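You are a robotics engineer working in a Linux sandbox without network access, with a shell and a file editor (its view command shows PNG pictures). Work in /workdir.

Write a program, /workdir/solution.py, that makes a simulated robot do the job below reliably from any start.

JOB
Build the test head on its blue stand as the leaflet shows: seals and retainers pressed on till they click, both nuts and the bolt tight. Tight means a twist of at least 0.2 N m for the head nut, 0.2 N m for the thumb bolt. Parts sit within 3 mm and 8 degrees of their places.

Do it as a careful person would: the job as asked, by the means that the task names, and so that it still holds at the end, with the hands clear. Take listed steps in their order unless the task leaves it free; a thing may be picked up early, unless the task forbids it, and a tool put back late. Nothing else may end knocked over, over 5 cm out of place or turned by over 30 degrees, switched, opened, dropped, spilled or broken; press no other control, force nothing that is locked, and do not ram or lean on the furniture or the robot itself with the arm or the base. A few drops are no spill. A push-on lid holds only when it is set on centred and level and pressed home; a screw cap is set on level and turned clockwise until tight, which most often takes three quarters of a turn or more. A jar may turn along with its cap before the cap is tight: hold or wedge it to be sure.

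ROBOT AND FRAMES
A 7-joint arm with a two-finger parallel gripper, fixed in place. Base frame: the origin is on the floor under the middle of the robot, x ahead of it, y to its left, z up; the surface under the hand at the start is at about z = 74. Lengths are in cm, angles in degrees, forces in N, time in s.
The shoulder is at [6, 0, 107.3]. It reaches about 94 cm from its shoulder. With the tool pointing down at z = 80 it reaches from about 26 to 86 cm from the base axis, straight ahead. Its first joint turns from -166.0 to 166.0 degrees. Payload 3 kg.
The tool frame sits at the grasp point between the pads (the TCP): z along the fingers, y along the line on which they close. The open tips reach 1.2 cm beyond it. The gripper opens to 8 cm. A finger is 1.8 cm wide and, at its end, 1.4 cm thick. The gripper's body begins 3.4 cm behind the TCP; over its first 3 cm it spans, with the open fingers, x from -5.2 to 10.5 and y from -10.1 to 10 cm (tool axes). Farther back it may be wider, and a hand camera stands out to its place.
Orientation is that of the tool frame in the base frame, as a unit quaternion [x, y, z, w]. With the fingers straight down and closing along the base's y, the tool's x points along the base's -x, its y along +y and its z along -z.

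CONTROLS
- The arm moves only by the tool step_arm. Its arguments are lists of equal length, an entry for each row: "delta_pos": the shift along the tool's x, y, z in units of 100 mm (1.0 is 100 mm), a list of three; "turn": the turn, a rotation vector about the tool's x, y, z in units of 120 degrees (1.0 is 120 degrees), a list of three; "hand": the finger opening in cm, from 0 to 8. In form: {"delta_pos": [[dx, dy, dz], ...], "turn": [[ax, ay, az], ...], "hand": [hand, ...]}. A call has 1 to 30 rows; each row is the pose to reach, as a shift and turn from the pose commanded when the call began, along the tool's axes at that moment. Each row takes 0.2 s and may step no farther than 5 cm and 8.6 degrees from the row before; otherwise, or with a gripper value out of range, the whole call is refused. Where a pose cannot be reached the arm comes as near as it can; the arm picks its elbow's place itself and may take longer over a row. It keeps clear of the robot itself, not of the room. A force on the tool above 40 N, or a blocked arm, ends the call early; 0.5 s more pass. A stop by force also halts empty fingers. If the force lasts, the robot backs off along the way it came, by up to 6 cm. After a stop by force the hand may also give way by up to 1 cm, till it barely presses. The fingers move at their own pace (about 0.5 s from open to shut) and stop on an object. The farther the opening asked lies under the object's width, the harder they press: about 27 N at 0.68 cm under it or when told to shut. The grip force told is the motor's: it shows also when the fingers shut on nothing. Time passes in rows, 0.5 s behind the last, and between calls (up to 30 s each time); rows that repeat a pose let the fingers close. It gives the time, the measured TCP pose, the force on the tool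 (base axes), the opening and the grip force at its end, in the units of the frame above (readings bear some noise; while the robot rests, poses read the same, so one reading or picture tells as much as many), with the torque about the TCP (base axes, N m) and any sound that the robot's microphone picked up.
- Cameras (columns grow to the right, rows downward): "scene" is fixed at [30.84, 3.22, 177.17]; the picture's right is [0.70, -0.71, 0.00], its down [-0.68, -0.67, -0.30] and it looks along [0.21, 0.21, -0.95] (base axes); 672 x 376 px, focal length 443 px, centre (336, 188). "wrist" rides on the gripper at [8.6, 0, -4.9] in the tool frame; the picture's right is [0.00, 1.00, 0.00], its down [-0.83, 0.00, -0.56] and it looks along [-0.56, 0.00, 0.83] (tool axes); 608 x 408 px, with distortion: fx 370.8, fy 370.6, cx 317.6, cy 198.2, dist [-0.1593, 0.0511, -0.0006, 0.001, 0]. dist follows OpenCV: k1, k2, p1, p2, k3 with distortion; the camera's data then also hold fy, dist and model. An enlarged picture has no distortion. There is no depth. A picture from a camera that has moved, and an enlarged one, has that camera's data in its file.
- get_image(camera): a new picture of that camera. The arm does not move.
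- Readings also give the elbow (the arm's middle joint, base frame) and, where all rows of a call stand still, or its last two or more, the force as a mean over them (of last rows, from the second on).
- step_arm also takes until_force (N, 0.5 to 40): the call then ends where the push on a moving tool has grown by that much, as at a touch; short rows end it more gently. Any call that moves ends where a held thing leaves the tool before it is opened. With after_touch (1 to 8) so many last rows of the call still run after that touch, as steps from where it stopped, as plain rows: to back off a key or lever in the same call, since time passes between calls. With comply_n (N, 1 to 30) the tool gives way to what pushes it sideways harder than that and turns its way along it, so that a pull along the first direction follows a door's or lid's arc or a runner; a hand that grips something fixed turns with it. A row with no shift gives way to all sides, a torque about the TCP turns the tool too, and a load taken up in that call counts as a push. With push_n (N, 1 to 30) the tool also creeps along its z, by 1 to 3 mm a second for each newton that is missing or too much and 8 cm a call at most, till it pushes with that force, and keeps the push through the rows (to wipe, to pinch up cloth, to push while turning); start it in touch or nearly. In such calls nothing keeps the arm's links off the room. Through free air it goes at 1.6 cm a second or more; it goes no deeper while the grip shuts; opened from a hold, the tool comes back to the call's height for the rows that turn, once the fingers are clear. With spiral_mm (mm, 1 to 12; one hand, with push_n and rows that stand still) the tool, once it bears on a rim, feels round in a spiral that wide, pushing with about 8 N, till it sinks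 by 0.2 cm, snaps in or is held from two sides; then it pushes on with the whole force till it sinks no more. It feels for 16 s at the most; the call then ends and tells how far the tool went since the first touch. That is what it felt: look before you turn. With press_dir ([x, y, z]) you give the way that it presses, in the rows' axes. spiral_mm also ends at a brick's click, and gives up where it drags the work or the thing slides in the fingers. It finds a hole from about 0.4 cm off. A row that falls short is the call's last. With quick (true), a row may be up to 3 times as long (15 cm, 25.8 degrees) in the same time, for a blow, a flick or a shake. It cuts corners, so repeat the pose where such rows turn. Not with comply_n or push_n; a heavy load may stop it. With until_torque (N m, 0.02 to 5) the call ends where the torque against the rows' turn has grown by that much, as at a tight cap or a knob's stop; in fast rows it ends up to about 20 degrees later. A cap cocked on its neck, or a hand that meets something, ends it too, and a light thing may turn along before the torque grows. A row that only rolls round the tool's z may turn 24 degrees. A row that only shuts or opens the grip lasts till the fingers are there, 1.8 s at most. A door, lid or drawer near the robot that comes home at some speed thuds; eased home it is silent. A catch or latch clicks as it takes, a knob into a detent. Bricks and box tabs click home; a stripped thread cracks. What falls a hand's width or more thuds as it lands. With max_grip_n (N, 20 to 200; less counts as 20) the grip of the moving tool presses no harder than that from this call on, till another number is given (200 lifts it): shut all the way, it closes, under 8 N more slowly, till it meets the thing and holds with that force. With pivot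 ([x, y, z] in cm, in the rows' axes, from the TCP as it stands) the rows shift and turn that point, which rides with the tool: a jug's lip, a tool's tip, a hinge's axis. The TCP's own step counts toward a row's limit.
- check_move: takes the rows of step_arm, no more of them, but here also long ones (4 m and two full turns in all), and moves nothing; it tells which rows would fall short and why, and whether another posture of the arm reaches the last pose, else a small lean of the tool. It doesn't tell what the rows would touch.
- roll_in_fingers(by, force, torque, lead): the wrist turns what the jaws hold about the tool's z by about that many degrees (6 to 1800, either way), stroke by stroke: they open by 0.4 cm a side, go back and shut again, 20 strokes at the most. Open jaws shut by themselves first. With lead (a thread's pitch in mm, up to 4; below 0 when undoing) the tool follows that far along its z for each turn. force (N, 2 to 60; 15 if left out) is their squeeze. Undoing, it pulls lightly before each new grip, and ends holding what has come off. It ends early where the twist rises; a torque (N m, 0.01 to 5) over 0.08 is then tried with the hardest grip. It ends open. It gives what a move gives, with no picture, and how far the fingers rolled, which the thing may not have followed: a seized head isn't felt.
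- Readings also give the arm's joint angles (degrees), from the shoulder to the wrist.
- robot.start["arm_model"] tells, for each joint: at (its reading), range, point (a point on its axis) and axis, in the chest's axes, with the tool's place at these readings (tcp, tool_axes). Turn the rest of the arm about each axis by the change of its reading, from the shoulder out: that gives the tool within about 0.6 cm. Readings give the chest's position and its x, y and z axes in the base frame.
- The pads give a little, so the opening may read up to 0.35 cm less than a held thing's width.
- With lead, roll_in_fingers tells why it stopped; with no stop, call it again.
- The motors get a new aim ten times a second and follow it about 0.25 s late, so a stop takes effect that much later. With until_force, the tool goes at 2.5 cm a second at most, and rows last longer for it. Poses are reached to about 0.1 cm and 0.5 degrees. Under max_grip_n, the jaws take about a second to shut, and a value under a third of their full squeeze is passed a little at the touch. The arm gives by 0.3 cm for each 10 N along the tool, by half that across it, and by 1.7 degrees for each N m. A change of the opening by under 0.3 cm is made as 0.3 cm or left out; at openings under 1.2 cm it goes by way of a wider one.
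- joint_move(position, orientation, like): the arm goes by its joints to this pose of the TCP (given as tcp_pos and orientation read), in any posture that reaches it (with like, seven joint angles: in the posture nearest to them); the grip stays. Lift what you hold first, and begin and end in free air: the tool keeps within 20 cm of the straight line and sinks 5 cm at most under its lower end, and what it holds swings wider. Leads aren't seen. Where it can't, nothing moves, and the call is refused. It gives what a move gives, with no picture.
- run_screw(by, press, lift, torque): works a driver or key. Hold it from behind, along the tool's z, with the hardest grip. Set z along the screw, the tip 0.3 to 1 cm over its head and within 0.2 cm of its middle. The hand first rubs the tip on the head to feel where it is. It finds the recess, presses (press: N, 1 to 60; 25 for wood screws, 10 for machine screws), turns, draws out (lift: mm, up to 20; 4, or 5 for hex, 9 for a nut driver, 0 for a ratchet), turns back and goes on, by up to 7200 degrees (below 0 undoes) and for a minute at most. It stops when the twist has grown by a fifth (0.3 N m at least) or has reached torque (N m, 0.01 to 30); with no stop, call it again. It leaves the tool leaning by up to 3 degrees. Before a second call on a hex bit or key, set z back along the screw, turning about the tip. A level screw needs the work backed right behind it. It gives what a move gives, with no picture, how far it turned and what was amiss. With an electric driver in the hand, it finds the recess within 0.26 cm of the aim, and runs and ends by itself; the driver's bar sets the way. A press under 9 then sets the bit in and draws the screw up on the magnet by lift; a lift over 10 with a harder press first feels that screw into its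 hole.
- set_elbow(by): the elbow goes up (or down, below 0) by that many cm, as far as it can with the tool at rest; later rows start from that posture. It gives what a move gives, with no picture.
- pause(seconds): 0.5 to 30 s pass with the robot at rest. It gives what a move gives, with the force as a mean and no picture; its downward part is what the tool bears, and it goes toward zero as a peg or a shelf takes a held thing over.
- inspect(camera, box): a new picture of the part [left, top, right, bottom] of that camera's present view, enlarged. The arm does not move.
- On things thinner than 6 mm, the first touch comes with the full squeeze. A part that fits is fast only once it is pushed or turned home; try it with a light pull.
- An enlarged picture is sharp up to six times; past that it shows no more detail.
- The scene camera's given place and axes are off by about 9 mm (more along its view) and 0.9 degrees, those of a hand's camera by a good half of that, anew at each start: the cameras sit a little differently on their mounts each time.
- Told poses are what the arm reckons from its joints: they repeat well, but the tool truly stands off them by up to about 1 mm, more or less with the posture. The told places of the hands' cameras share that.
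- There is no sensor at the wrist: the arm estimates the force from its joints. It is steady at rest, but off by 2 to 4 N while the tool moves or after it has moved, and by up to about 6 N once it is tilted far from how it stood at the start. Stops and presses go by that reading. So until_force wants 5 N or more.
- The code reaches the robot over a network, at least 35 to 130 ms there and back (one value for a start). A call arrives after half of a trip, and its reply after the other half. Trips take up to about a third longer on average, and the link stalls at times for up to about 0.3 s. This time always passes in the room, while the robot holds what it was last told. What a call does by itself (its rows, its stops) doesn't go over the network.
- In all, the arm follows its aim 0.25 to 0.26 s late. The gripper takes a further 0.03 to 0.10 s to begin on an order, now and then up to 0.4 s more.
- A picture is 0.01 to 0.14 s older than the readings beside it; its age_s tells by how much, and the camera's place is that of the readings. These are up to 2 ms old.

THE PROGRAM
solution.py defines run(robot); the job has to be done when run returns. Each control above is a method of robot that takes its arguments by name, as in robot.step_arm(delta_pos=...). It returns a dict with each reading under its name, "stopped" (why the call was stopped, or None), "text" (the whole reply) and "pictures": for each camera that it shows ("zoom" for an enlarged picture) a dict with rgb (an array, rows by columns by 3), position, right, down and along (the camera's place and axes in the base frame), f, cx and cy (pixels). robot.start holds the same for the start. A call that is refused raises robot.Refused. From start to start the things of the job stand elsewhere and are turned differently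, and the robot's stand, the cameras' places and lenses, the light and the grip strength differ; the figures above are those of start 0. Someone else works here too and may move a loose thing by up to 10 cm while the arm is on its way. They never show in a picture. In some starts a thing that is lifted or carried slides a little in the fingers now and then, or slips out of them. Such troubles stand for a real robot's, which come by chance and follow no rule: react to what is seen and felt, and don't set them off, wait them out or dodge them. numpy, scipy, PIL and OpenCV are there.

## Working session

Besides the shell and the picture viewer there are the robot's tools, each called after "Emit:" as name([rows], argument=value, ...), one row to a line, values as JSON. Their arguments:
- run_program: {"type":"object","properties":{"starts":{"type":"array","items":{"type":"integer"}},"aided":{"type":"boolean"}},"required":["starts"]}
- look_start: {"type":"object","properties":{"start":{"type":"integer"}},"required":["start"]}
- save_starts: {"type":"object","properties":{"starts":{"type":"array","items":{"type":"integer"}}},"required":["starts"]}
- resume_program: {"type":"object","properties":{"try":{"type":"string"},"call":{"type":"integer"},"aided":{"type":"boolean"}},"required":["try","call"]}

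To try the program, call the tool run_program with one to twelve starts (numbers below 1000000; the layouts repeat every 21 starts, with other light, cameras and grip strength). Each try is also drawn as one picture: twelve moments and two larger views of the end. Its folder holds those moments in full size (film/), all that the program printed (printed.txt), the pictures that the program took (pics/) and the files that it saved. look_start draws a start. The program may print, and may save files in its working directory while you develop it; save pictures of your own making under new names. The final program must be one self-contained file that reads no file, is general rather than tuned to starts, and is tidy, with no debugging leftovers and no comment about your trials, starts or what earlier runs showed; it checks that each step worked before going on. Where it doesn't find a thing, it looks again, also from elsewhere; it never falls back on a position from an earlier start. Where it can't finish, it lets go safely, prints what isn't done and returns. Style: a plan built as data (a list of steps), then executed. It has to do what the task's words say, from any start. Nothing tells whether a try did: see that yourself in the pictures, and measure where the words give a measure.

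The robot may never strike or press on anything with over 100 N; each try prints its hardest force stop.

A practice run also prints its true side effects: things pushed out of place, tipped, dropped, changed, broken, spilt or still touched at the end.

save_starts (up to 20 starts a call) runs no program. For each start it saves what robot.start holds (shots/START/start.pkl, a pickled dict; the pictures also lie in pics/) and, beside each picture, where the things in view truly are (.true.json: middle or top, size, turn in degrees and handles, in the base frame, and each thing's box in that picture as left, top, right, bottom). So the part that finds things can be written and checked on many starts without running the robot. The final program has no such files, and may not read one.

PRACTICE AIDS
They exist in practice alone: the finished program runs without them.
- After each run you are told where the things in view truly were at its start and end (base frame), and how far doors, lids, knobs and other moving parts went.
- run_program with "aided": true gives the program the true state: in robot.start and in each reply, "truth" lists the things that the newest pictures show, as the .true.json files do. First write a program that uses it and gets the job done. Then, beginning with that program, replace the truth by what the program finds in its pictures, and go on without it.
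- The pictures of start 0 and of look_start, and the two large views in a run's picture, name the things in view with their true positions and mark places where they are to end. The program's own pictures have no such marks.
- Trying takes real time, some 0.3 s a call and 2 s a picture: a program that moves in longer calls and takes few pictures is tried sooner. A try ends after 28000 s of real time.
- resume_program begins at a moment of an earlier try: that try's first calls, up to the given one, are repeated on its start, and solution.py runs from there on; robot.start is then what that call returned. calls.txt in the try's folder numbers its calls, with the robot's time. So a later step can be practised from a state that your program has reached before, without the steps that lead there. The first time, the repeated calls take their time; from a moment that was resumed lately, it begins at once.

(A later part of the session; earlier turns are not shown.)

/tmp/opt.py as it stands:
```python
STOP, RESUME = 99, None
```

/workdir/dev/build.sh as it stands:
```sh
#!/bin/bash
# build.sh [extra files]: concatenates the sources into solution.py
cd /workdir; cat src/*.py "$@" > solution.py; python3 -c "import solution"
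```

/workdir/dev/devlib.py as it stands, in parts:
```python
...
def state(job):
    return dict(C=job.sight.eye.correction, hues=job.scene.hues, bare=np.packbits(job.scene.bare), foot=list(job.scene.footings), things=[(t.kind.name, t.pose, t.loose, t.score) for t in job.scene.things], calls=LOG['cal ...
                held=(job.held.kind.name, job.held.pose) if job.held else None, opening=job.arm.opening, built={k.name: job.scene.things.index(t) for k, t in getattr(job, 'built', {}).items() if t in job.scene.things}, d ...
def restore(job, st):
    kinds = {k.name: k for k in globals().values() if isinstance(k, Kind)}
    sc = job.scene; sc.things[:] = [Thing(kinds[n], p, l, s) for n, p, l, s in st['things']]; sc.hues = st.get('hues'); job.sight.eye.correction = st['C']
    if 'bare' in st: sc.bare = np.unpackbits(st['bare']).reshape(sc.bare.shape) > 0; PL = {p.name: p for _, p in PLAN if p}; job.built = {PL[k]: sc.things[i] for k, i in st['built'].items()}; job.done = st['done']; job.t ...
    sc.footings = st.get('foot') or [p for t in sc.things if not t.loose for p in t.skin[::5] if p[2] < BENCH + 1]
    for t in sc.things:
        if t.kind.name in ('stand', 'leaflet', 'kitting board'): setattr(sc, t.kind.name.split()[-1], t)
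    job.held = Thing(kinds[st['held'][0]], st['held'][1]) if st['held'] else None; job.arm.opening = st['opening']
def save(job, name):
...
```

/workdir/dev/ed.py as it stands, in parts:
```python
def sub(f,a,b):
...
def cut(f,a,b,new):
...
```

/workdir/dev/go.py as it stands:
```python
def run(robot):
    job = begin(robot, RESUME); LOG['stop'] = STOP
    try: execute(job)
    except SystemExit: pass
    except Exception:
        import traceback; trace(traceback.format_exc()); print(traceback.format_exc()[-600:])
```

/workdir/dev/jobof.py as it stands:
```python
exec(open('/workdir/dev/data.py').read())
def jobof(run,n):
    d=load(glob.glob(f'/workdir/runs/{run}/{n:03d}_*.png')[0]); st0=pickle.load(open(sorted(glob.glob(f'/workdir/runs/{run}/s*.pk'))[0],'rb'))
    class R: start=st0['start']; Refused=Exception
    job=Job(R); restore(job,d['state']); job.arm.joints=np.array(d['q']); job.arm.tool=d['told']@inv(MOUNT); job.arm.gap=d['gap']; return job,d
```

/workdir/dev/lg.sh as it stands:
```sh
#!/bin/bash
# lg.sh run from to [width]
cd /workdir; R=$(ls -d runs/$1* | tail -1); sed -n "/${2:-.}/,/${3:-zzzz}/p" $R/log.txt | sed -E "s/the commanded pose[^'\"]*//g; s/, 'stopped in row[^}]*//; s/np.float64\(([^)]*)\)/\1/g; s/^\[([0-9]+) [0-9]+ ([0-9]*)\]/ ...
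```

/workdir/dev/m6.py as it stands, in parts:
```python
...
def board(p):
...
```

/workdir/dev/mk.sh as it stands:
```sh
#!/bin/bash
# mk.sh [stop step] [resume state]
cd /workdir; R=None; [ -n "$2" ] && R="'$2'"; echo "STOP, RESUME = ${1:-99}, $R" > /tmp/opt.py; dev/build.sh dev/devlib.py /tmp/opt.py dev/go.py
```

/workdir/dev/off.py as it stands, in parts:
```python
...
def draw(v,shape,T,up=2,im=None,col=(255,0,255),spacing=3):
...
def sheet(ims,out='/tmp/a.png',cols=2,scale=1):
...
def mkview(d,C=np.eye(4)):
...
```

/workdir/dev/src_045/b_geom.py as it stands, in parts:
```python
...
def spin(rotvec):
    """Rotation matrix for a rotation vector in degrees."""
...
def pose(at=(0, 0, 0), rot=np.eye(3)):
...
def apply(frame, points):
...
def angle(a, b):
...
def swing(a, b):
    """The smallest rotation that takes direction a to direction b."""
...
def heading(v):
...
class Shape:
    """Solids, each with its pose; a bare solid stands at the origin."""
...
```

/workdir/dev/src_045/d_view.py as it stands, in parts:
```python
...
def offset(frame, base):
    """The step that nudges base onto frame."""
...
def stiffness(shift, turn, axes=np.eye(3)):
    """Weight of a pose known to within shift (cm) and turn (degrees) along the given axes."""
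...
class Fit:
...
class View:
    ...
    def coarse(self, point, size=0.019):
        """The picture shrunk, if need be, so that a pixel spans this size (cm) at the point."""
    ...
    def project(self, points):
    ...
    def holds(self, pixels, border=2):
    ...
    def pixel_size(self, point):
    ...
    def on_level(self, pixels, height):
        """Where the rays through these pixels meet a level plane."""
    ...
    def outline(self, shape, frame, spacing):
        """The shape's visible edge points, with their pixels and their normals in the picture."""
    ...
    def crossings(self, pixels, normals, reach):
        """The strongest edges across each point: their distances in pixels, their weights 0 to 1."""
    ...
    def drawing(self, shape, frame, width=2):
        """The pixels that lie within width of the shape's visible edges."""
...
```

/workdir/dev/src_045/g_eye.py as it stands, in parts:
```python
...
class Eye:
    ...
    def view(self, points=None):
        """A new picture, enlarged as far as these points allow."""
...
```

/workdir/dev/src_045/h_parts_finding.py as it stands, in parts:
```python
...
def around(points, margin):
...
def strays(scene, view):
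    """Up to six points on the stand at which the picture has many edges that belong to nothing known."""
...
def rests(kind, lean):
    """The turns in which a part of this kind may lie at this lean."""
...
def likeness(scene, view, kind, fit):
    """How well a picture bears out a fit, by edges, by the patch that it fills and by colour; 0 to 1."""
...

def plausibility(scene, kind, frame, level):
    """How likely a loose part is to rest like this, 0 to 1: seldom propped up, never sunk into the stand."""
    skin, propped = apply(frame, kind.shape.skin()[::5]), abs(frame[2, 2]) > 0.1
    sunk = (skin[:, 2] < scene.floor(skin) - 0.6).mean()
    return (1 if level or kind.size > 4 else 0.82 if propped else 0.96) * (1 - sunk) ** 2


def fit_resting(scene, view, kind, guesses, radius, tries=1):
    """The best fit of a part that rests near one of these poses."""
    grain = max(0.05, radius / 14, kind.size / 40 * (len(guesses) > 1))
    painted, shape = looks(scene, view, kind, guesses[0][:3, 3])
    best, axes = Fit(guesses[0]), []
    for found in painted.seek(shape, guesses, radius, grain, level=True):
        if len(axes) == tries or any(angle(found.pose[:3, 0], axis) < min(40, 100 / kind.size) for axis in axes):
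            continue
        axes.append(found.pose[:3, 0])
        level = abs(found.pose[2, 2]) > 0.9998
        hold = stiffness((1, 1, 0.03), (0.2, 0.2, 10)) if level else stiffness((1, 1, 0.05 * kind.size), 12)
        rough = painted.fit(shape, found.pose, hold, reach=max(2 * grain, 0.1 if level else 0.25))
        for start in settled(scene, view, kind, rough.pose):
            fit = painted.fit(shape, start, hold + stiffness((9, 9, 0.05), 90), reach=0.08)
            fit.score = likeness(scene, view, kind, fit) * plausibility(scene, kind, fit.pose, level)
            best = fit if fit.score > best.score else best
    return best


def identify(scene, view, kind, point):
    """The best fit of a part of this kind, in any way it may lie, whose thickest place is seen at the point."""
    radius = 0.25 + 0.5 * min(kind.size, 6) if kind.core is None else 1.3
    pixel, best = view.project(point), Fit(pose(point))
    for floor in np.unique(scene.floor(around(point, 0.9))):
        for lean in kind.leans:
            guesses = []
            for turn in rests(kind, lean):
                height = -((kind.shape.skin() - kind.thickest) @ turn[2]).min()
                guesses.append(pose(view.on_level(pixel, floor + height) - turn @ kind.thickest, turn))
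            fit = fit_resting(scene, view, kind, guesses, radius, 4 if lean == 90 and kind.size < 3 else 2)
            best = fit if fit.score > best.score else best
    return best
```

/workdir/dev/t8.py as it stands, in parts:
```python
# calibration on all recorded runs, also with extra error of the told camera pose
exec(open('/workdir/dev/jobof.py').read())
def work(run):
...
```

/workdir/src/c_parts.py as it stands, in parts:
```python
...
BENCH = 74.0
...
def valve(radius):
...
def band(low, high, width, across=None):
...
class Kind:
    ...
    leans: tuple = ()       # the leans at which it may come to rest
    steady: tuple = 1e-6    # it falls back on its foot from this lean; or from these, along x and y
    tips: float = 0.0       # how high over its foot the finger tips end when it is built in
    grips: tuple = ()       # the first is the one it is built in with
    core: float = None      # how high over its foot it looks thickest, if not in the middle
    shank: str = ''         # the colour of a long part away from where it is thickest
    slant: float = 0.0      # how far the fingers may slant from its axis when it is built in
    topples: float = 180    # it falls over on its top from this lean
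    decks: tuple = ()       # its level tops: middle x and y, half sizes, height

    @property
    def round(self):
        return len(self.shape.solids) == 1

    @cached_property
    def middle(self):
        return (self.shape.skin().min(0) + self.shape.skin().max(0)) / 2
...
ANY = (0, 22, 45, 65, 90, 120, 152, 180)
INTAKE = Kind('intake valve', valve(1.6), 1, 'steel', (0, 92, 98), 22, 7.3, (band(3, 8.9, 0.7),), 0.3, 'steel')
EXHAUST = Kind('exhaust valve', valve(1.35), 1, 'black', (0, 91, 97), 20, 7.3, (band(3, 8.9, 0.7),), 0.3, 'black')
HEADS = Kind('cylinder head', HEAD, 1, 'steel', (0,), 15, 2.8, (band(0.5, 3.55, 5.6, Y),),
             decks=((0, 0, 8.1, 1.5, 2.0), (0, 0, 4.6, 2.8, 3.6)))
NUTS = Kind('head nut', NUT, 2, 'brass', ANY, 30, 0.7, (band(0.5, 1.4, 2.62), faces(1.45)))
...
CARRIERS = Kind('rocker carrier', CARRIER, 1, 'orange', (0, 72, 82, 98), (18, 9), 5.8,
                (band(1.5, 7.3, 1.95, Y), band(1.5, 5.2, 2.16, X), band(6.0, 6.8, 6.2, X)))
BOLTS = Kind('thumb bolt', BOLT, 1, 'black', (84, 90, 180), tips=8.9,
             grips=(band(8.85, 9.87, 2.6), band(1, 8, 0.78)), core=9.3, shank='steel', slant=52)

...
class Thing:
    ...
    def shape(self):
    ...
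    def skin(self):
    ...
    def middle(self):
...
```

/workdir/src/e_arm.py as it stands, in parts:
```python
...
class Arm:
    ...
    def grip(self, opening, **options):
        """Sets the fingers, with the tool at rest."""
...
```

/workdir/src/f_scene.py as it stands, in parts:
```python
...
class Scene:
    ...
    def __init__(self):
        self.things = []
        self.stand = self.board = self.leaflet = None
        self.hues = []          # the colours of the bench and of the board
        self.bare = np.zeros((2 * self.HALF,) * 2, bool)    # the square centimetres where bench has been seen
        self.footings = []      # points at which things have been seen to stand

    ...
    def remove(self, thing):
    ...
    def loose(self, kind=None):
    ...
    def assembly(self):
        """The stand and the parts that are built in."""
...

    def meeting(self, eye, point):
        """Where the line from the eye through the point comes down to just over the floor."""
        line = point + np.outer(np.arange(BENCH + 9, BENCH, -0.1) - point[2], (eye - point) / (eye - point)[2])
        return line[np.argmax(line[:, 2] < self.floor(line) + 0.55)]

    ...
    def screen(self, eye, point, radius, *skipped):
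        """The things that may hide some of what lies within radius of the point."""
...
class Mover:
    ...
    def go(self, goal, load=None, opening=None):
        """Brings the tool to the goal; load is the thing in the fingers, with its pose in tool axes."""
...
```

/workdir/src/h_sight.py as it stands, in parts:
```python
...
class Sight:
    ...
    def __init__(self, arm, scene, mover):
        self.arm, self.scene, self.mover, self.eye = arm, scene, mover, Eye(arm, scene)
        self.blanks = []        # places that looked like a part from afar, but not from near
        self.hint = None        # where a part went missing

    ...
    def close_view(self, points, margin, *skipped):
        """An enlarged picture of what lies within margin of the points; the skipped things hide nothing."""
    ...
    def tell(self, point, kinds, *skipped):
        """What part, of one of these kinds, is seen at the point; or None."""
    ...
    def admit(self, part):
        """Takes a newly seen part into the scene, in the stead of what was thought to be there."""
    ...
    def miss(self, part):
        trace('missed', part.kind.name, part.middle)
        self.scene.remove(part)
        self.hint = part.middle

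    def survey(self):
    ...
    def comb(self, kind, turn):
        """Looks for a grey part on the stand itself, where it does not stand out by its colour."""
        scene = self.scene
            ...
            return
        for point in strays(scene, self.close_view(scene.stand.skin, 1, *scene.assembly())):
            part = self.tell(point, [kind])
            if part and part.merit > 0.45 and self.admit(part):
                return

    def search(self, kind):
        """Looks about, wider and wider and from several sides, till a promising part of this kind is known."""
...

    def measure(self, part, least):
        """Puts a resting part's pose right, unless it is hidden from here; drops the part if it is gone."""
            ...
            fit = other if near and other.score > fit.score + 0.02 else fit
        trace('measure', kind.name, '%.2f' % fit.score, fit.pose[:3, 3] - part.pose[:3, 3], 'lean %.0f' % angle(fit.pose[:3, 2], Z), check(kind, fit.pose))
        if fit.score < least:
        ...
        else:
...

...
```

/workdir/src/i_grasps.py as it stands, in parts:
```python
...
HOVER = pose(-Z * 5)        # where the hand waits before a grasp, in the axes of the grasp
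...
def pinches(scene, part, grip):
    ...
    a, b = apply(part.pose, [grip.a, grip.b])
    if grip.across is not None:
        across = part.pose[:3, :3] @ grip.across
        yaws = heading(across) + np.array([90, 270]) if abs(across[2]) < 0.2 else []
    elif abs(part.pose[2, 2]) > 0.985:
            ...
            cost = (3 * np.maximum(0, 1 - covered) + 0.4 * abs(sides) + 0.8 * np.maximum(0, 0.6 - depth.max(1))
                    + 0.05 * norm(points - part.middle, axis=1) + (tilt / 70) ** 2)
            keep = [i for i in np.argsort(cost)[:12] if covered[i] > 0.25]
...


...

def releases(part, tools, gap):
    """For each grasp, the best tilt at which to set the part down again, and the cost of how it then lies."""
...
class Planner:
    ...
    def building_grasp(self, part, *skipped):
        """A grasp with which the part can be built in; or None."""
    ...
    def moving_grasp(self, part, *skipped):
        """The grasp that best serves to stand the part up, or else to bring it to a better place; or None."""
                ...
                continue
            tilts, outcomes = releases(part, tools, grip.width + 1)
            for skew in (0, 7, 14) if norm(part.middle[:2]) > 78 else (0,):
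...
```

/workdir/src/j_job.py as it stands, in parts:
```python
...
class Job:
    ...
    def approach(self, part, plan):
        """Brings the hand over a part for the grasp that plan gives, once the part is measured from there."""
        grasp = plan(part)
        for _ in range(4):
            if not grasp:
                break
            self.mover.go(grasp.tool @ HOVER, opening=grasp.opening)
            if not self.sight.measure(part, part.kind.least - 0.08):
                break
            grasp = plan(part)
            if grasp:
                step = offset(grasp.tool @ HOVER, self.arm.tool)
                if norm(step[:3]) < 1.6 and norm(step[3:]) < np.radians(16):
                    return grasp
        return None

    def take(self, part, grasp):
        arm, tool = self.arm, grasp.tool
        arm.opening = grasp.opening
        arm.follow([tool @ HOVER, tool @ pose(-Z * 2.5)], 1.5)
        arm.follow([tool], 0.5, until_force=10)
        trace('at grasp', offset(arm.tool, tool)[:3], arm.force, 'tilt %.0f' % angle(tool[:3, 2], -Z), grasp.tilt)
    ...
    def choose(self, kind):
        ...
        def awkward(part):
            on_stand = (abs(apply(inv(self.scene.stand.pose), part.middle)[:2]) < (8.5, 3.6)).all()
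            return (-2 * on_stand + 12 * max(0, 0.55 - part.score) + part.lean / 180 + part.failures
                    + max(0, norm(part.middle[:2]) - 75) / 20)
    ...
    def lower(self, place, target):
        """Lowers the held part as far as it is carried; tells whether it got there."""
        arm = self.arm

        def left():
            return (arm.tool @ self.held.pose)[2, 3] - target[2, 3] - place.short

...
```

```bash
cd /workdir && python3 - <<'EOF'
exec(open('/workdir/dev/ed.py').read())
P='h_parts_finding.py'
cut(P,'def plausibility(','def fit_resting(','''def plausibility(scene, kind, frame, level):
    """How likely a loose part is to rest like this, 0 to 1: seldom propped up, never sunk into the stand."""
    own = kind.shape.skin()[::5]
    gaps = apply(frame, own)[:, 2] - scene.floor(apply(frame, own))
    if kind.size > 4:
        borne = level or np.ptp(own[gaps < max(0, gaps.min()) + 0.9, 2]) > 0.3 * kind.size
        likely = 1 if borne else 0.8
    else:
        likely = 1 if level else 0.82 if abs(frame[2, 2]) > 0.1 else 0.96
    return likely * (gaps > -0.6).mean() ** 2


''')
cut(P,'def identify(',None,'''def identify(scene, view, kind, point):
    """The best fit of a part of this kind, in any way it may lie, whose thickest place is seen at the point."""
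    radius = 0.25 + 0.5 * min(kind.size, 6) if kind.core is None else 1.3
    pixel, best = view.project(point), Fit(pose(point))
    ways = [(floor, lean) for floor in np.unique(scene.floor(around(point, 0.9))) for lean in kind.leans]
    floors = np.unique([scene.floor(around(point, reach)) for reach in (0.9, 3, 6, 9)])
    if scene.upset and floors.max() > BENCH + 1:
        ways += [(floor, lean) for floor in floors[floors < BENCH + 2] for lean in kind.propped]
    for floor, lean in ways:
        guesses = []
        for turn in rests(kind, lean):
            height = -((kind.shape.skin() - kind.thickest) @ turn[2]).min()
            guesses.append(pose(view.on_level(pixel, floor + height) - turn @ kind.thickest, turn))
        fit = fit_resting(scene, view, kind, guesses, radius, 4 if lean == 90 and kind.size < 3 else 2)
        best = fit if fit.score > best.score else best
    return best
''')
sub('c','''    decks: tuple = ()       # its level''','''    propped: tuple = ()     # the leans at which it may lie with one end on the stand
    decks: tuple = ()       # its level''')
sub('c','''INTAKE = Kind('intake valve', valve(1.6), 1, 'steel', (0, 92, 98), 22, 7.3, (band(3, 8.9, 0.7),), 0.3, 'steel')
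EXHAUST = Kind('exhaust valve', valve(1.35), 1, 'black', (0, 91, 97), 20, 7.3, (band(3, 8.9, 0.7),), 0.3, 'black')''',
'''INTAKE, EXHAUST = (Kind(f'{side} valve', valve(radius), 1, colour, leans, steady, 7.3, (band(3, 8.9, 0.7),), 0.3,
                        colour, propped=(60, 72, 84, 109, 121))
                   for side, radius, colour, leans, steady in (('intake', 1.6, 'steel', (0, 92, 98), 22),
                                                               ('exhaust', 1.35, 'black', (0, 91, 97), 20)))''')
sub('c','''band(6.0, 6.8, 6.2, X)))''','''band(6.0, 6.8, 6.2, X)), propped=(45, 58, 112, 125))''')
sub('c','''shank='steel', slant=52)''','''shank='steel', slant=52,
             propped=(62, 73, 102, 114, 126))''')
sub('f','''        self.footings = []      # points''','''        self.upset = False      # whether something may have fallen
        self.footings = []      # points''')
sub('j','''        arm = self.arm
        for _ in range(3):
            try:
                if self.held and arm.gap < 0.15:''','''        arm, self.scene.upset = self.arm, True
        for _ in range(3):
            try:
                if self.held and arm.gap < 0.15:''')
EOF
dev/mk.sh; cat dev/off.py | head -30; cat > /tmp/t.py <<'EOF'
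exec(open('/workdir/dev/jobof.py').read())
for n in map(int,sys.argv[1:]):
    job,d=jobof('047_start90',n); sc=job.scene; sc.upset=True
    for p in sc.loose(INTAKE): sc.remove(p)
    v=mkview(d,d['state']['C']); v=v.coarse(sc.stand.middle); v.screen=v.hand
    pts=strays(sc,v); print(n,d['box'])
    for p in pts:
        w=replace(v); w.screen=v.hand+sc.screen(v.eye,p,18)
        t0=time.time(); f=identify(sc,w,INTAKE,p); th=Thing(INTAKE,f.pose)
        print('  ',p,'%.2f'%f.score,th.middle,'lean %.0f'%th.lean,'%.1fs'%(time.time()-t0))
EOF
ls runs/047_start90 | sed -n '125,140p' | tr '\n' ' '; OMP_NUM_THREADS=1 python3 /tmp/t.py 66 82
```

```text
import sys, glob, pickle, time
from PIL import Image
for f in sorted(glob.glob('/workdir/src/*.py')): exec(compile(open(f).read(),f,'exec'))
np.set_printoptions(precision=3,suppress=True,linewidth=170)
def load(n):
    n=n[:-4] if n.endswith(('.pkl','.png')) else n
    d=pickle.load(open(n+'.pkl','rb')); d['rgb']=np.array(Image.open(n+'.png').convert('RGB'))
    U,_,V=np.linalg.svd(np.c_[d['right'],d['down'],d['along']]); d['told']=pose(d['position'],U@V); return d
def draw(v,shape,T,up=2,im=None,col=(255,0,255),spacing=3):
    if im is None: im=cv2.resize(v.rgb,None,fx=up,fy=up,interpolation=cv2.INTER_CUBIC)
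    _,px,_=v.outline(shape,T,spacing)
    for u,w in ((px+.5)*up-.5).round().astype(int): im[w:w+1,u:u+1]=col; im[max(0,w-1):w+1,max(0,u-1):u+1]=col
    return im
def sheet(ims,out='/tmp/a.png',cols=2,scale=1):
    h=max(i.shape[0] for i in ims); w=max(i.shape[1] for i in ims)
    W=np.zeros((h*((len(ims)+cols-1)//cols),w*cols,3),np.uint8)
    for k,i in enumerate(ims): W[k//cols*h:k//cols*h+i.shape[0],k%cols*w:k%cols*w+i.shape[1]]=i
    if scale!=1: W=cv2.resize(W,None,fx=scale,fy=scale,interpolation=cv2.INTER_AREA)
    Image.fromarray(W).save(out)
def rect(v,T,ex,ey,xr,yr,ppc=50,grid=1.):
    xs=np.arange(xr[0],xr[1],1/ppc); ys=np.arange(yr[1],yr[0],-1/ppc)
    P=apply(T,xs[None,:,None]*np.array(ex)+ys[:,None,None]*np.array(ey))
    im=cv2.remap(v.rgb,v.project(P).astype(np.float32),None,cv2.INTER_CUBIC); ov=im.copy()
    for x in np.arange(np.ceil(xr[0]/grid)*grid,xr[1],grid):
        u=int(round((x-xr[0])*ppc)); cv2.line(ov,(u,0),(u,im.shape[0]),(255,0,255),1); cv2.putText(im,f'{x:.3g}',(u+2,10),0,.35,(255,255,0))
    for y in np.arange(np.ceil(yr[0]/grid)*grid,yr[1],grid):
        w=int(round((yr[1]-y)*ppc)); cv2.line(ov,(0,w),(im.shape[1],w),(255,0,255),1); cv2.putText(im,f'{y:.3g}',(2,w-2),0,.35,(255,255,0))
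    return cv2.addWeighted(im,.75,ov,.25,0)
def triang(ds,pxs,C=np.eye(4)):
    A=np.zeros((3,3));b=np.zeros(3);rs=[]
062_put_intake_valve.pkl 062_put_intake_valve.png 063_put_intake_valve.pkl 063_put_intake_valve.png 064_put_intake_valve.pkl 064_put_intake_valve.png 065_put_intake_valve.pkl 065_put_intake_valve.png 066_put_intake_valve.pkl 066_put_intake_valve.png 067_put_intake_valve.pkl 067_put_intake_valve.png 068_put_intake_valve.pkl 068_put_intake_valve.png 069_put_intake_valve.pkl 069_put_intake_valve.png 66 [106, 10, 527, 292]
   [48.53 36.14 78.1 ] 0.53 [45.63 35.47 78.52] lean 97 3.3s
   [48.4  34.81 78.1 ] 0.44 [45.85 34.67 78.81] lean 113 3.3s
   [44.26 28.78 74.5 ] 0.50 [43.74 27.87 76.64] lean 123 3.6s
   [48.33 33.38 78.1 ] 0.45 [53.1  35.84 78.88] lean 103 3.2s
   [48.29 37.5  78.1 ] 0.53 [45.63 35.47 78.52] lean 97 3.2s
   [51.85 26.44 78.1 ] 0.49 [53.83 23.96 77.25] lean 109 4.1s
82 [108, 11, 529, 293]
   [48.53 36.34 78.1 ] 0.45 [46.41 35.02 78.39] lean 95 3.4s
   [48.4 35.  78.1] 0.46 [45.47 34.88 78.6 ] lean 107 3.3s
   [44.26 28.8  74.5 ] 0.46 [43.77 27.86 76.63] lean 124 3.4s
   [48.38 37.67 78.1 ] 0.50 [45.59 35.49 78.48] lean 96 3.1s
   [48.28 33.68 78.1 ] 0.50 [48.97 36.48 78.31] lean 102 3.4s
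   [51.91 26.46 78.1 ] 0.50 [53.74 24.13 78.16] lean 112 4.2s
```

```bash
cd /workdir && cat > /tmp/t.py <<'EOF'
exec(open('/workdir/dev/jobof.py').read())
job,d=jobof('047_start90',66); sc=job.scene; sc.upset=True
for p in sc.loose(INTAKE): sc.remove(p)
def V(n):
    d=jobof('047_start90',n)[1]; v=mkview(d,d['state']['C']); v=v.coarse(sc.stand.middle); v.screen=v.hand+sc.screen(v.eye,sc.stand.middle,18); return v
v=V(66); fits=[identify(sc,v,INTAKE,p) for p in strays(sc,v)]
im=None
for f,c in zip(fits,[(255,0,255),(0,255,0),(255,255,0),(0,255,255),(255,0,0),(0,0,255)]): im=draw(v,INTAKE.shape,f.pose,im=im,col=c)
sheet([im],cols=1)
vs={n:V(n) for n in (66,62,70,72,73,86,88,99)}
for f in fits:
    s=[]
    for n,w in vs.items():
        if w.holds(w.project(apply(f.pose,INTAKE.shape.skin()))).mean()<0.8: s.append('%d -'%n); continue
        g=fit_resting(sc,w,INTAKE,[f.pose],0.3); raw=w.fit(INTAKE.shape,g.pose,stiffness(.01,.01),reach=.05).score
        s.append('%d %.2f/%.2f d%.1f'%(n,g.score,raw,norm(apply(g.pose,INTAKE.middle)-apply(f.pose,INTAKE.middle))))
    print(apply(f.pose,INTAKE.middle),'%.2f'%f.score,' | '.join(s))
EOF
OMP_NUM_THREADS=1 python3 /tmp/t.py
```

```text
[45.63 35.47 78.52] 0.53 66 0.56/0.44 d0.8 | 62 - | 70 - | 72 0.39/0.34 d0.3 | 73 0.27/0.23 d0.4 | 86 - | 88 0.11/0.17 d1.1 | 99 -
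[45.85 34.67 78.81] 0.44 66 0.35/0.35 d0.3 | 62 - | 70 - | 72 0.21/0.18 d0.5 | 73 0.18/0.20 d1.0 | 86 - | 88 0.00/0.19 d0.0 | 99 -
[43.74 27.87 76.64] 0.48 66 0.48/0.67 d0.0 | 62 0.35/0.45 d0.1 | 70 - | 72 - | 73 - | 86 - | 88 - | 99 -
[53.1  35.84 78.88] 0.45 66 0.46/0.35 d0.1 | 62 - | 70 - | 72 0.25/0.20 d0.8 | 73 0.29/0.22 d0.6 | 86 - | 88 0.00/0.16 d0.0 | 99 -
[45.63 35.47 78.52] 0.53 66 0.55/0.44 d0.7 | 62 - | 70 - | 72 0.39/0.35 d0.3 | 73 0.28/0.22 d0.4 | 86 - | 88 0.11/0.17 d1.1 | 99 -
[53.83 23.96 77.25] 0.49 66 0.49/0.46 d0.0 | 62 0.41/0.39 d0.1 | 70 - | 72 - | 73 - | 86 - | 88 - | 99 -
```

View /tmp/a.png

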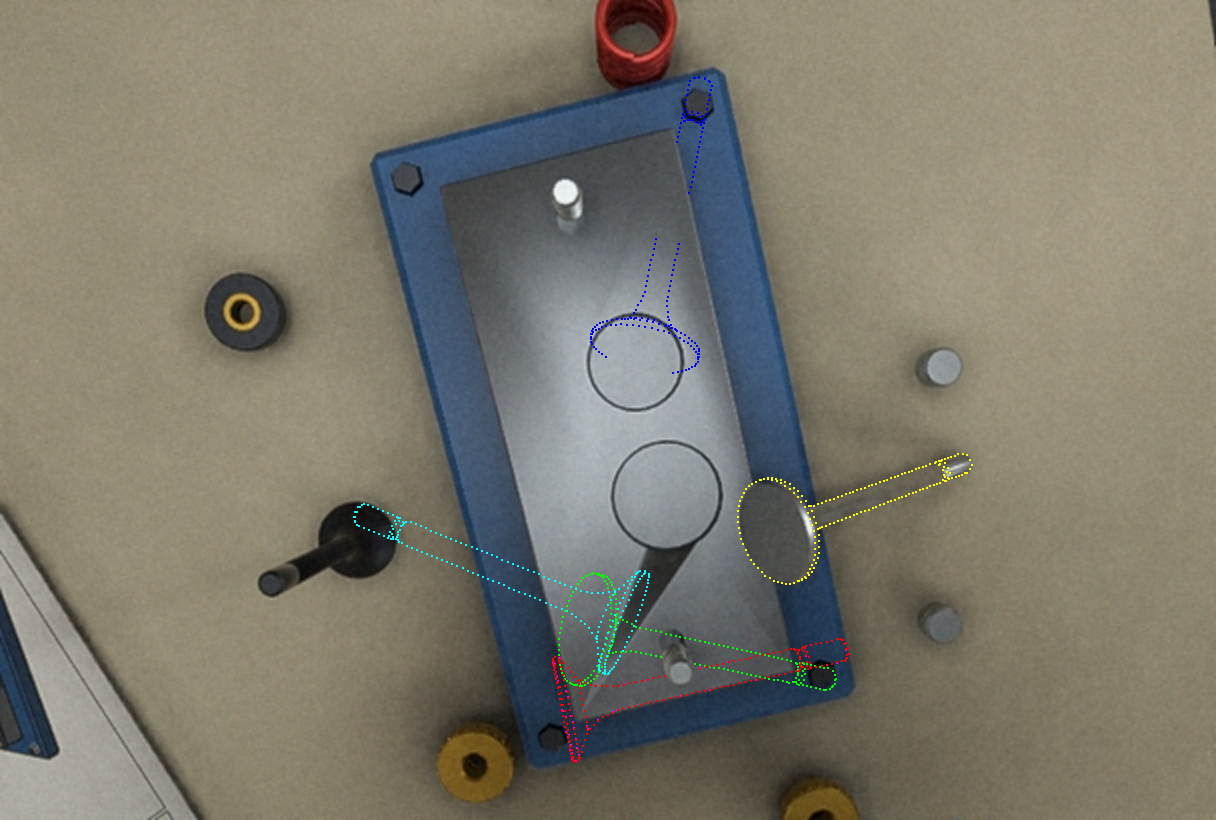

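```bash
cd /workdir && python3 - <<'EOF'
exec(open('/workdir/dev/ed.py').read())
P='h_parts_finding.py'
sub(P,'def fit_resting(','''def distinctness(scene, view, shape, frame):
    """How well a part that lies on the stand shows by edges of its own, not by those of the stand; 0 to 1."""
    points, pixels, normals = view.outline(shape, frame, 4)
    if len(points) < 12 or not scene.over_stand(points).any():
        return 1
    if 'built' not in view.maps:
        at = scene.stand.pose[:3, 3]
        built = sum((thing.shape for thing in scene.assembly()), Shape())
        view.maps['built'] = view.drawing(built.at(pose(-at)), pose(at), 0.13 / view.pixel_size(at))
    own = ~view.maps['built'][tuple(pixels.round().astype(int).T[::-1])]
    where, weights = view.crossings(pixels, normals, 4)
    shown = (weights * np.exp(-0.5 * where ** 2)).max(1)
    return min(1, shown[own].sum() / (own.sum() + 0.2 * (~own).sum()) / 0.5)


def fit_resting(''')
sub(P,'''            fit.score = likeness(scene, view, kind, fit) * plausibility(scene, kind, fit.pose, level)''',
'''            fit.score = (likeness(scene, view, kind, fit) * plausibility(scene, kind, fit.pose, level)
                         * distinctness(scene, painted, shape, fit.pose))''')
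sub('f','''    def meeting(self, eye, point):''','''    def over_stand(self, points, half=(10.4, 5.7)):
        """Which points lie over the stand, or over a middle part of it of these half sizes."""
        return (abs(apply(inv(self.stand.pose), points)[..., :2]) < half).all(-1)

    def meeting(self, eye, point):''')
sub('j','''            on_stand = (abs(apply(inv(self.scene.stand.pose), part.middle)[:2]) < (8.5, 3.6)).all()
''','''            on_stand = self.scene.over_stand(part.middle, (8.5, 3.6))
''')
cut('h','''        for point in strays(scene, self.close_view(''','''    def search(''','''        points = strays(scene, self.close_view(scene.stand.skin, 1, *scene.assembly()))
        found = [part for part in (self.tell(point, [kind]) for point in points) if part and part.merit > 0.43]
        if found:
            self.admit(max(found, key=lambda part: part.score - 0.15 * sum(
                norm(part.middle - point) < 3 for point in self.missed[-4:])))

''')
sub('h','''        self.hint = None        # where a part went missing''','''        self.missed = []        # places where a part was thought to be, but was not
        self.hint = None        # where a part went missing''')
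sub('h','''        self.scene.remove(part)
        self.hint = part.middle''','''        self.scene.remove(part)
        self.missed.append(part.middle)
        self.hint = part.middle''')
cut('j','''        grasp = plan(part)
        for _ in range(4):''','''    def take(''','''        grasp = plan(part)
        for look in range(4):
            if not grasp:
                break
            self.mover.go(grasp.tool @ HOVER, opening=grasp.opening)
            before = part.middle
            if not self.sight.measure(part, part.kind.least - 0.08):
                break
            grasp = plan(part)
            if grasp:
                step = offset(grasp.tool @ HOVER, self.arm.tool)
                if norm(step[:3]) < 1.6 and norm(step[3:]) < np.radians(16):
                    return grasp
                if look > 1 and norm(part.middle - before) < 0.3:
                    self.mover.go(grasp.tool @ HOVER, opening=grasp.opening)
                    return grasp
        return None

''')
EOF
OMP_NUM_THREADS=1 python3 /tmp/t.py
cat > /tmp/t2.py <<'EOF'
exec(open('/workdir/dev/jobof.py').read())
for n in (182,183,184,185):
    job,d=jobof('047_start92',n); b=job.scene.loose(BOLTS)[0]
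    print(n,apply(inv(job.scene.board.pose),b.pose[:3,3]),apply(inv(job.scene.board.pose),apply(b.pose,Z*9.3)),norm(b.middle[:2]))
    for g in (job.planner.building_grasp(b),job.planner.moving_grasp(b)):
        if g: print('   ',g.tool[:3,3],heading(g.tool[:3,0]),np.degrees(np.arcsin(g.tool[2,0])),g.grip.width,g.opening,g.tilt)
        else: print('    None')
EOF
OMP_NUM_THREADS=1 python3 /tmp/t2.py
```

```text
[48.49 40.76 77.11] 0.24 66 0.23/0.32 d0.7 | 62 - | 70 - | 72 0.17/0.30 d0.9 | 73 0.08/0.22 d1.0 | 86 0.10/0.26 d1.1 | 88 0.00/0.09 d0.0 | 99 -
[45.85 34.67 78.81] 0.27 66 0.22/0.35 d0.3 | 62 - | 70 - | 72 0.05/0.18 d0.5 | 73 0.05/0.20 d1.0 | 86 - | 88 0.00/0.19 d0.0 | 99 -
[43.74 27.87 76.64] 0.48 66 0.48/0.67 d0.0 | 62 0.32/0.45 d0.1 | 70 - | 72 - | 73 - | 86 - | 88 - | 99 -
[53.1  35.84 78.88] 0.32 66 0.33/0.35 d0.1 | 62 - | 70 - | 72 0.10/0.21 d0.6 | 73 0.14/0.22 d0.6 | 86 - | 88 0.00/0.16 d0.0 | 99 -
[48.64 35.29 78.7 ] 0.32 66 0.34/0.41 d0.1 | 62 - | 70 - | 72 0.14/0.27 d0.1 | 73 0.15/0.29 d0.5 | 86 - | 88 0.04/0.24 d0.5 | 99 -
[48.45 28.6  78.2 ] 0.31 66 0.31/0.42 d0.0 | 62 0.18/0.32 d0.3 | 70 - | 72 0.12/0.25 d0.3 | 73 0.06/0.19 d0.3 | 86 - | 88 - | 99 -
182 [-17.92  13.48   0.74] [-12.7   21.12   1.65] 75.10291660471354
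    None
    [66.79 42.25 76.11] -169.43370893697713 -12.000000000000002 2.6 3.6 -6
183 [-18.01  13.66   0.33] [-12.81  21.31   1.28] 75.26266938867333
    None
    [63.94 41.91 75.62] -169.32178781580419 0.0 0.78 1.78 6
184 [-18.13  13.5    0.32] [-12.92  21.13   1.42] 75.07511011771965
    None
    [66.64 42.41 76.24] -169.4358005894652 -12.000000000000002 2.6 3.6 -6
185 [-18.06  13.65   0.33] [-12.83  21.28   1.28] 75.24119613981695
    None
    [63.91 41.92 75.62] -169.54056546702606 0.0 0.78 1.78 6
```

```bash
cd /workdir && sed -i "s/    job.held = Thing(kinds\[st\['held'\]\[0\]\]/    sc.upset = st.get('upset', True)\n&/; s/return dict(C=job.sight.eye.correction,/return dict(upset=job.scene.upset, C=job.sight.eye.correction,/" dev/devlib.py && dev/mk.sh 5 047_start90/s02.pk && python3 -c "import ast;ast.parse(open('solution.py').read())"
```

```text
(no output)
```

Emit:
resume_program(try="047_start90", call=82, aided=true)

```text
start 90: the program ran to its end; ended at 412 s after 123 calls; force stops 0; side effects: none; picture: runs/048_start90/film.png
truly, at the start (base frame, cm): bright intake valve middle [33.4, 42.5, 78.5], turned -103.0 degrees; black exhaust valve middle [57.5, 38.3, 78.5], turned -153.0 degrees; cylinder head middle [27.2, 54.0, 76.4], turned 12.0 degrees; spring seat middle [59.4, 8.5, 75.8], turned -45.0 degrees; valve spring middle [57.7, 19.8, 75.6], turned -62.0 degrees; lash cap middle [43.7, 23.0, 74.5], turned 175.0 degrees; spring seat middle [63.6, 12.7, 75.8], turned -45.0 degrees; valve spring middle [84.3, 22.6, 75.6], turned 77.0 degrees; rocker carrier middle [81.6, 2.7, 78.5], turned -59.0 degrees; stem seal middle [65.6, -1.0, 75.3], turned 61.0 degrees; spring retainer middle [64.3, 33.5, 74.5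], turned 57.0 degrees; head nut middle [38.7, 38.2, 74.7], turned 95.0 degrees; stem seal middle [54.4, 2.4, 74.5], turned -72.0 degrees; spring retainer middle [90.0, 13.4, 74.5], turned 101.0 degrees; head nut middle [50.0, 42.7, 74.7], turned 58.0 degrees; thumb bolt middle [91.6, -2.9, 74.9], turned -126.0 degrees
truly, at the end (base frame, cm): bright intake valve middle [49.5, 31.3, 81.8], turned 62.0 degrees; black exhaust valve middle [52.5, 28.3, 81.8], turned -161.0 degrees; cylinder head middle [51.7, 30.5, 80.0], turned -45.0 degrees; spring seat middle [59.4, 8.5, 75.8], turned -45.0 degrees; valve spring middle [57.7, 19.8, 75.6], turned -62.0 degrees; lash cap middle [43.7, 23.0, 74.5], turned 175.0 degrees; spring seat middle [63.6, 12.7, 75.8], turned -45.0 degrees; valve spring middle [84.3, 22.6, 75.6], turned 77.0 degrees; lash cap middle [38.8, 30.2, 74.5], turned -105.0 degrees; rocker carrier middle [81.6, 2.7, 78.5], turned -59.0 degrees; stem seal middle [65.6, -1.0, 75.3], turned 61.0 degrees; spring retainer middle [64.3, 33.5, 74.5], turned 57.0 degrees; stem seal middle [54.4, 2.4, 74.5], turned -72.0 degrees; spring retainer middle [90.0, 13.4, 74.5], turned 101.0 degrees; head nut middle [50.0, 42.7, 74.7], turned 58.0 degrees; thumb bolt middle [91.6, -2.9, 74.9], turned -126.0 degrees
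```

```bash
cd /workdir && dev/lg.sh 048 "" "" 150| head -70
```

```text
66 ===== put intake valve 0
69 001 measure intake valve .07 [-.39 1.15 1.59] lean 97 | err [-11.23 20.29 -1.67] t122
69 001 missed intake valve [33.48 42.53 78.52]
71 003 tell [59.77 67.9] retainer .17/150 cap .28/61 valve .09/94 valve .20/95 bolt .17/83 seat .13/150
73 005 tell [41.84 25.82] retainer .21/64 cap .30/116 valve .10/74 valve .18/75 bolt .09/118 seat .15/66
77 008 tell [41.45 25.65] retainer .15/64 cap .28/133 valve .07/87 valve .18/80 bolt .10/88 seat .10/96
79 010 tell [45.06 27.37] retainer .13/65 cap .22/89 valve .17/82 valve .25/103 bolt .23/101 seat .11/64
83 013 tell [54.08 59.71] retainer .09/0 cap .19/72 valve .20/85 valve .22/0 bolt .16/81 seat .07/90
91 017 tell [48.48 36.14] valve .22/121
92 018 tell [48.44 34.79] valve .27/94
93 019 tell [44.26 28.78] valve .45/123
94 020 tell [48.31 33.46] valve .22/120
95 021 tell [48.47 37.48] valve .25/61
96 022 tell [49.79 38.7] valve .23/58
98 023 board .47 .66 [.03 -.09 -.23]
99 024 measure intake valve .43 [-.04 -.03 .04] lean 123 | err [-.02 .01 -.06] t122
101 026 tell [46.16 30.3] retainer .31/50 cap .29/92 valve .25/120 bolt .38/57 seat .17/127
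103 027 measure intake valve .39 [.3 .3 -.35] lean 120 | err [.19 .2 -.19] t122
105 027 at grasp [-.05 .06 -.01] [1.6 .1 .9] tilt 6 36
106 027 gripped intake valve .6 [.5 .3 1.7]
111 027 set down intake valve [47.99 14.02 75.53] lean 90 [.9 .4 .6]
116 028 board .73 .81 [.1 .03 -.19]
117 029 measure intake valve .47 [-.31 -.39 .02] lean 96 | err [-.04 .08 .1] t98
119 031 tell [50.6 16.65] retainer .19/53 cap .27/40 valve .25/95 bolt .27/92 seat .16/93
122 032 measure intake valve .35 [-.1 -.05 .05] lean 97 | err [-.1 .01 .06] t98
124 032 at grasp [.02 .04 -.01] [1.5 -.8 -.4] tilt 48 -48
125 032 gripped intake valve .57 [1.4 -.8 -.5]
131 032 set down intake valve [48. 14.05 78.59] lean 1 [.9 -1.1 .6]
136 033 board .72 .82 [.08 .06 -.19]
137 034 measure intake valve .48 [.12 .09 .01] lean 0 | err [.09 .1 .01] t0
139 036 tell [48.09 14.1] retainer .22/88 cap .29/92 valve .32/1 bolt .31/85 seat .13/87
141 037 measure intake valve .48 [.02 . .] lean 0 | err [.09 .09 .01] t0
143 037 at grasp [.05 -. .03] [1.6 -.2 -.1] tilt 0 None
144 037 gripped intake valve .6 [1.5 -.4 .]
147 038 held intake valve .71 .71 .63 slid .06 [.04 -.02 .04] [-.08 -.13 -.] | err [.13 .06 -.01] t0
147 038 drift .76 [. -.01 .]
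149 038 down [.02 .08 -.02] [.2 -.8 3.6]
152 039 drift .74 [.06 .01 .04]
152 039 on axis intake valve .70 .52 [-.04 . .08] lean .4 | err [.06 .05 .11] t0
153 039 SAVED s03 call 153
153 039 ===== put exhaust valve 0
156 041 measure exhaust valve .43 [-.02 .01 -.] lean 0 | err [.1 .06 .01] t0
158 043 tell [57.6 38.37] retainer .35/0 cap .24/0 bolt .29/108 seat .17/0
160 044 measure exhaust valve .46 [. -.01 -.02] lean 0 | err [.1 .05 -.01] t0
162 044 at grasp [-.04 .01 -.03] [.9 -.2 .5] tilt 0 None
163 044 gripped exhaust valve .61 [.9 -.2 .4]
166 045 held exhaust valve .78 .78 .74 slid .05 [.03 -.02 .03] [.15 -.03 .] | err [.04 .14 -.01] t1
166 045 drift .72 [.01 .02 .01]
168 045 down [.02 .06 -.04] [-.1 -.4 1.1]
171 046 drift .71 [.03 .01 .]
171 046 on axis exhaust valve .84 .44 [-.01 .01 -.23] lean 1.6 | err [.14 .16 -.23] t0
172 046 SAVED s04 call 172
172 046 ===== put cylinder head 0
175 048 measure cylinder head .55 [-.03 -.04 .01] lean 0 | err [.02 .1 .01] t0
177 049 measure cylinder head .51 [.01 .01 -.04] lean 0 | err [.03 .1 -.03] t0
179 049 at grasp [-.01 .05 -.06] [1.3 -.3 .2] tilt 0 None
180 049 gripped cylinder head 5.6 [1.3 . .1]
183 050 held cylinder head .65 .65 .43 slid .06 [.04 -.04 .03] [-.29 .01 .19] | err [.11 -.04 -.03] t0
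183 050 drift .73 [. . -.04]
185 050 down [-.02 -.05 1.25] [-.7 -3.1 -2.7]
188 051 drift .62 [.04 -.05 -.02]
188 051 on axis cylinder head .65 .43 [-.02 .07 .05] lean .4 | err [.05 -.02 .01] t0
189 051 SAVED s05 call 189
```

```bash
cd /workdir && python3 - <<'EOF'
exec(open('/workdir/dev/ed.py').read())
P='h_parts_finding.py'
sub(P,'if scene.upset and floors.max() > BENCH + 1:','if scene.upset and (kind is HEADS or floors.max() > BENCH + 1):')
sub('c','''(band(0.5, 3.55, 5.6, Y),),
             decks=''','''(band(0.5, 3.55, 5.6, Y),), propped=(11, 24),
             decks=''')
sub('c','''# the leans at which it may lie with one end on the stand''','''# the leans at which it may lie with one end on something''')
sub('i','''    if grip.across is not None:
        across = part.pose[:3, :3] @ grip.across
        yaws = heading(across) + np.array([90, 270]) if abs(across[2]) < 0.2 else []''','''    askew = 0
    if grip.across is not None:
        across = part.pose[:3, :3] @ grip.across
        askew = max(0, abs(across[2]) - 0.2)
        yaws = heading(across) + np.array([90, 270]) if askew < 0.25 else []''')
sub('i','''+ 0.05 * norm(points - part.middle, axis=1) + (tilt / 70) ** 2)''','''+ 0.05 * norm(points - part.middle, axis=1) + (tilt / 70) ** 2 + 30 * askew)''')
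EOF
dev/mk.sh; cat > /tmp/t3.py <<'EOF'
exec(open('/workdir/dev/jobof.py').read())
job,d=jobof('048_start90',49); sc=job.scene; h=sc.loose(HEADS)[0]
v=mkview(d,d['state']['C']).coarse(h.middle); v.screen=v.hand
for up in (False,True):
    sc.upset=up; t0=time.time(); f=identify(sc,v,HEADS,h.middle); print('%.2f'%f.score,angle(f.pose[:3,2],Z),f.pose[:3,3]-h.pose[:3,3],time.time()-t0)
p0=h.pose.copy()
for ax,a in ((X,8),(X,16),(X,24),(Y,12),(Y,25)):
    h.pose=p0@pose(rot=spin(ax*a)); h.pose[2,3]+=BENCH-h.skin[:,2].min()
    t0=time.time(); b=job.planner.building_grasp(h); g=job.planner.moving_grasp(h); print(ax,a,bool(b),g and (round(np.degrees(np.arcsin(g.tool[2,0]))),g.tilt,g.opening),time.time()-t0)
EOF
OMP_NUM_THREADS=1 python3 /tmp/t3.py
```

```text
0.51 0.19539314713154973 [ 0.01  0.01 -0.04] 0.42769646644592285
0.51 0.19539314713154973 [ 0.01  0.01 -0.04] 2.1622395515441895
[1. 0. 0.] 8 True (6, np.int64(6), 6.6) 0.5999951362609863
[1. 0. 0.] 16 False (30, np.int64(-60), 6.6) 0.6546690464019775
[1. 0. 0.] 24 False (30, np.int64(-60), 6.6) 0.7027187347412109
[0. 1. 0.] 12 False (6, np.int64(-6), 6.6) 0.09224104881286621
[0. 1. 0.] 25 False (12, np.int64(-12), 6.6) 0.10455679893493652
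```

```bash
cd /workdir && python3 - <<'EOF'
exec(open('/workdir/dev/ed.py').read())
sub('i','''            tilts, outcomes = releases(part, tools, grip.width + 1)''','''            tilts, outcomes = releases(levelled(part, grip), tools, grip.width + 1)''')
sub('i','''def releases(part, tools, gap):''','''def levelled(part, grip):
    """The part as it will lie once level fingers have shut on it."""
    if grip.across is None:
        return part
    at, across = apply(part.pose, grip.b), part.pose[:3, :3] @ grip.across
    return replace(part, pose=pose(at, swing(across, across * (1, 1, 0))) @ pose(-at) @ part.pose)


def releases(part, tools, gap):''')
EOF
dev/mk.sh; OMP_NUM_THREADS=1 python3 /tmp/t3.py; grep -n "def swing" -A8 src/b_geom.py
```

```text
0.51 0.19539314713154973 [ 0.01  0.01 -0.04] 0.502753496170044
0.51 0.19539314713154973 [ 0.01  0.01 -0.04] 2.4971230030059814
[1. 0. 0.] 8 True (6, np.int64(6), 6.6) 0.7323439121246338
[1. 0. 0.] 16 False (6, np.int64(6), 6.6) 0.7563462257385254
[1. 0. 0.] 24 False (6, np.int64(6), 6.6) 0.8498742580413818
[0. 1. 0.] 12 False (6, np.int64(-6), 6.6) 0.1042625904083252
[0. 1. 0.] 25 False (12, np.int64(-12), 6.6) 0.11094927787780762
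52:def swing(a, b):
53-    """The smallest rotation that takes direction a to direction b."""
54-    axis = np.cross(a, b)
55-    if norm(axis) < 1e-9:
56-        axis = np.cross(a, X if abs(a[0]) < 0.9 else Y)
57-    return spin(unit(axis) * angle(a, b))
58-
59-
60-def heading(v):
```

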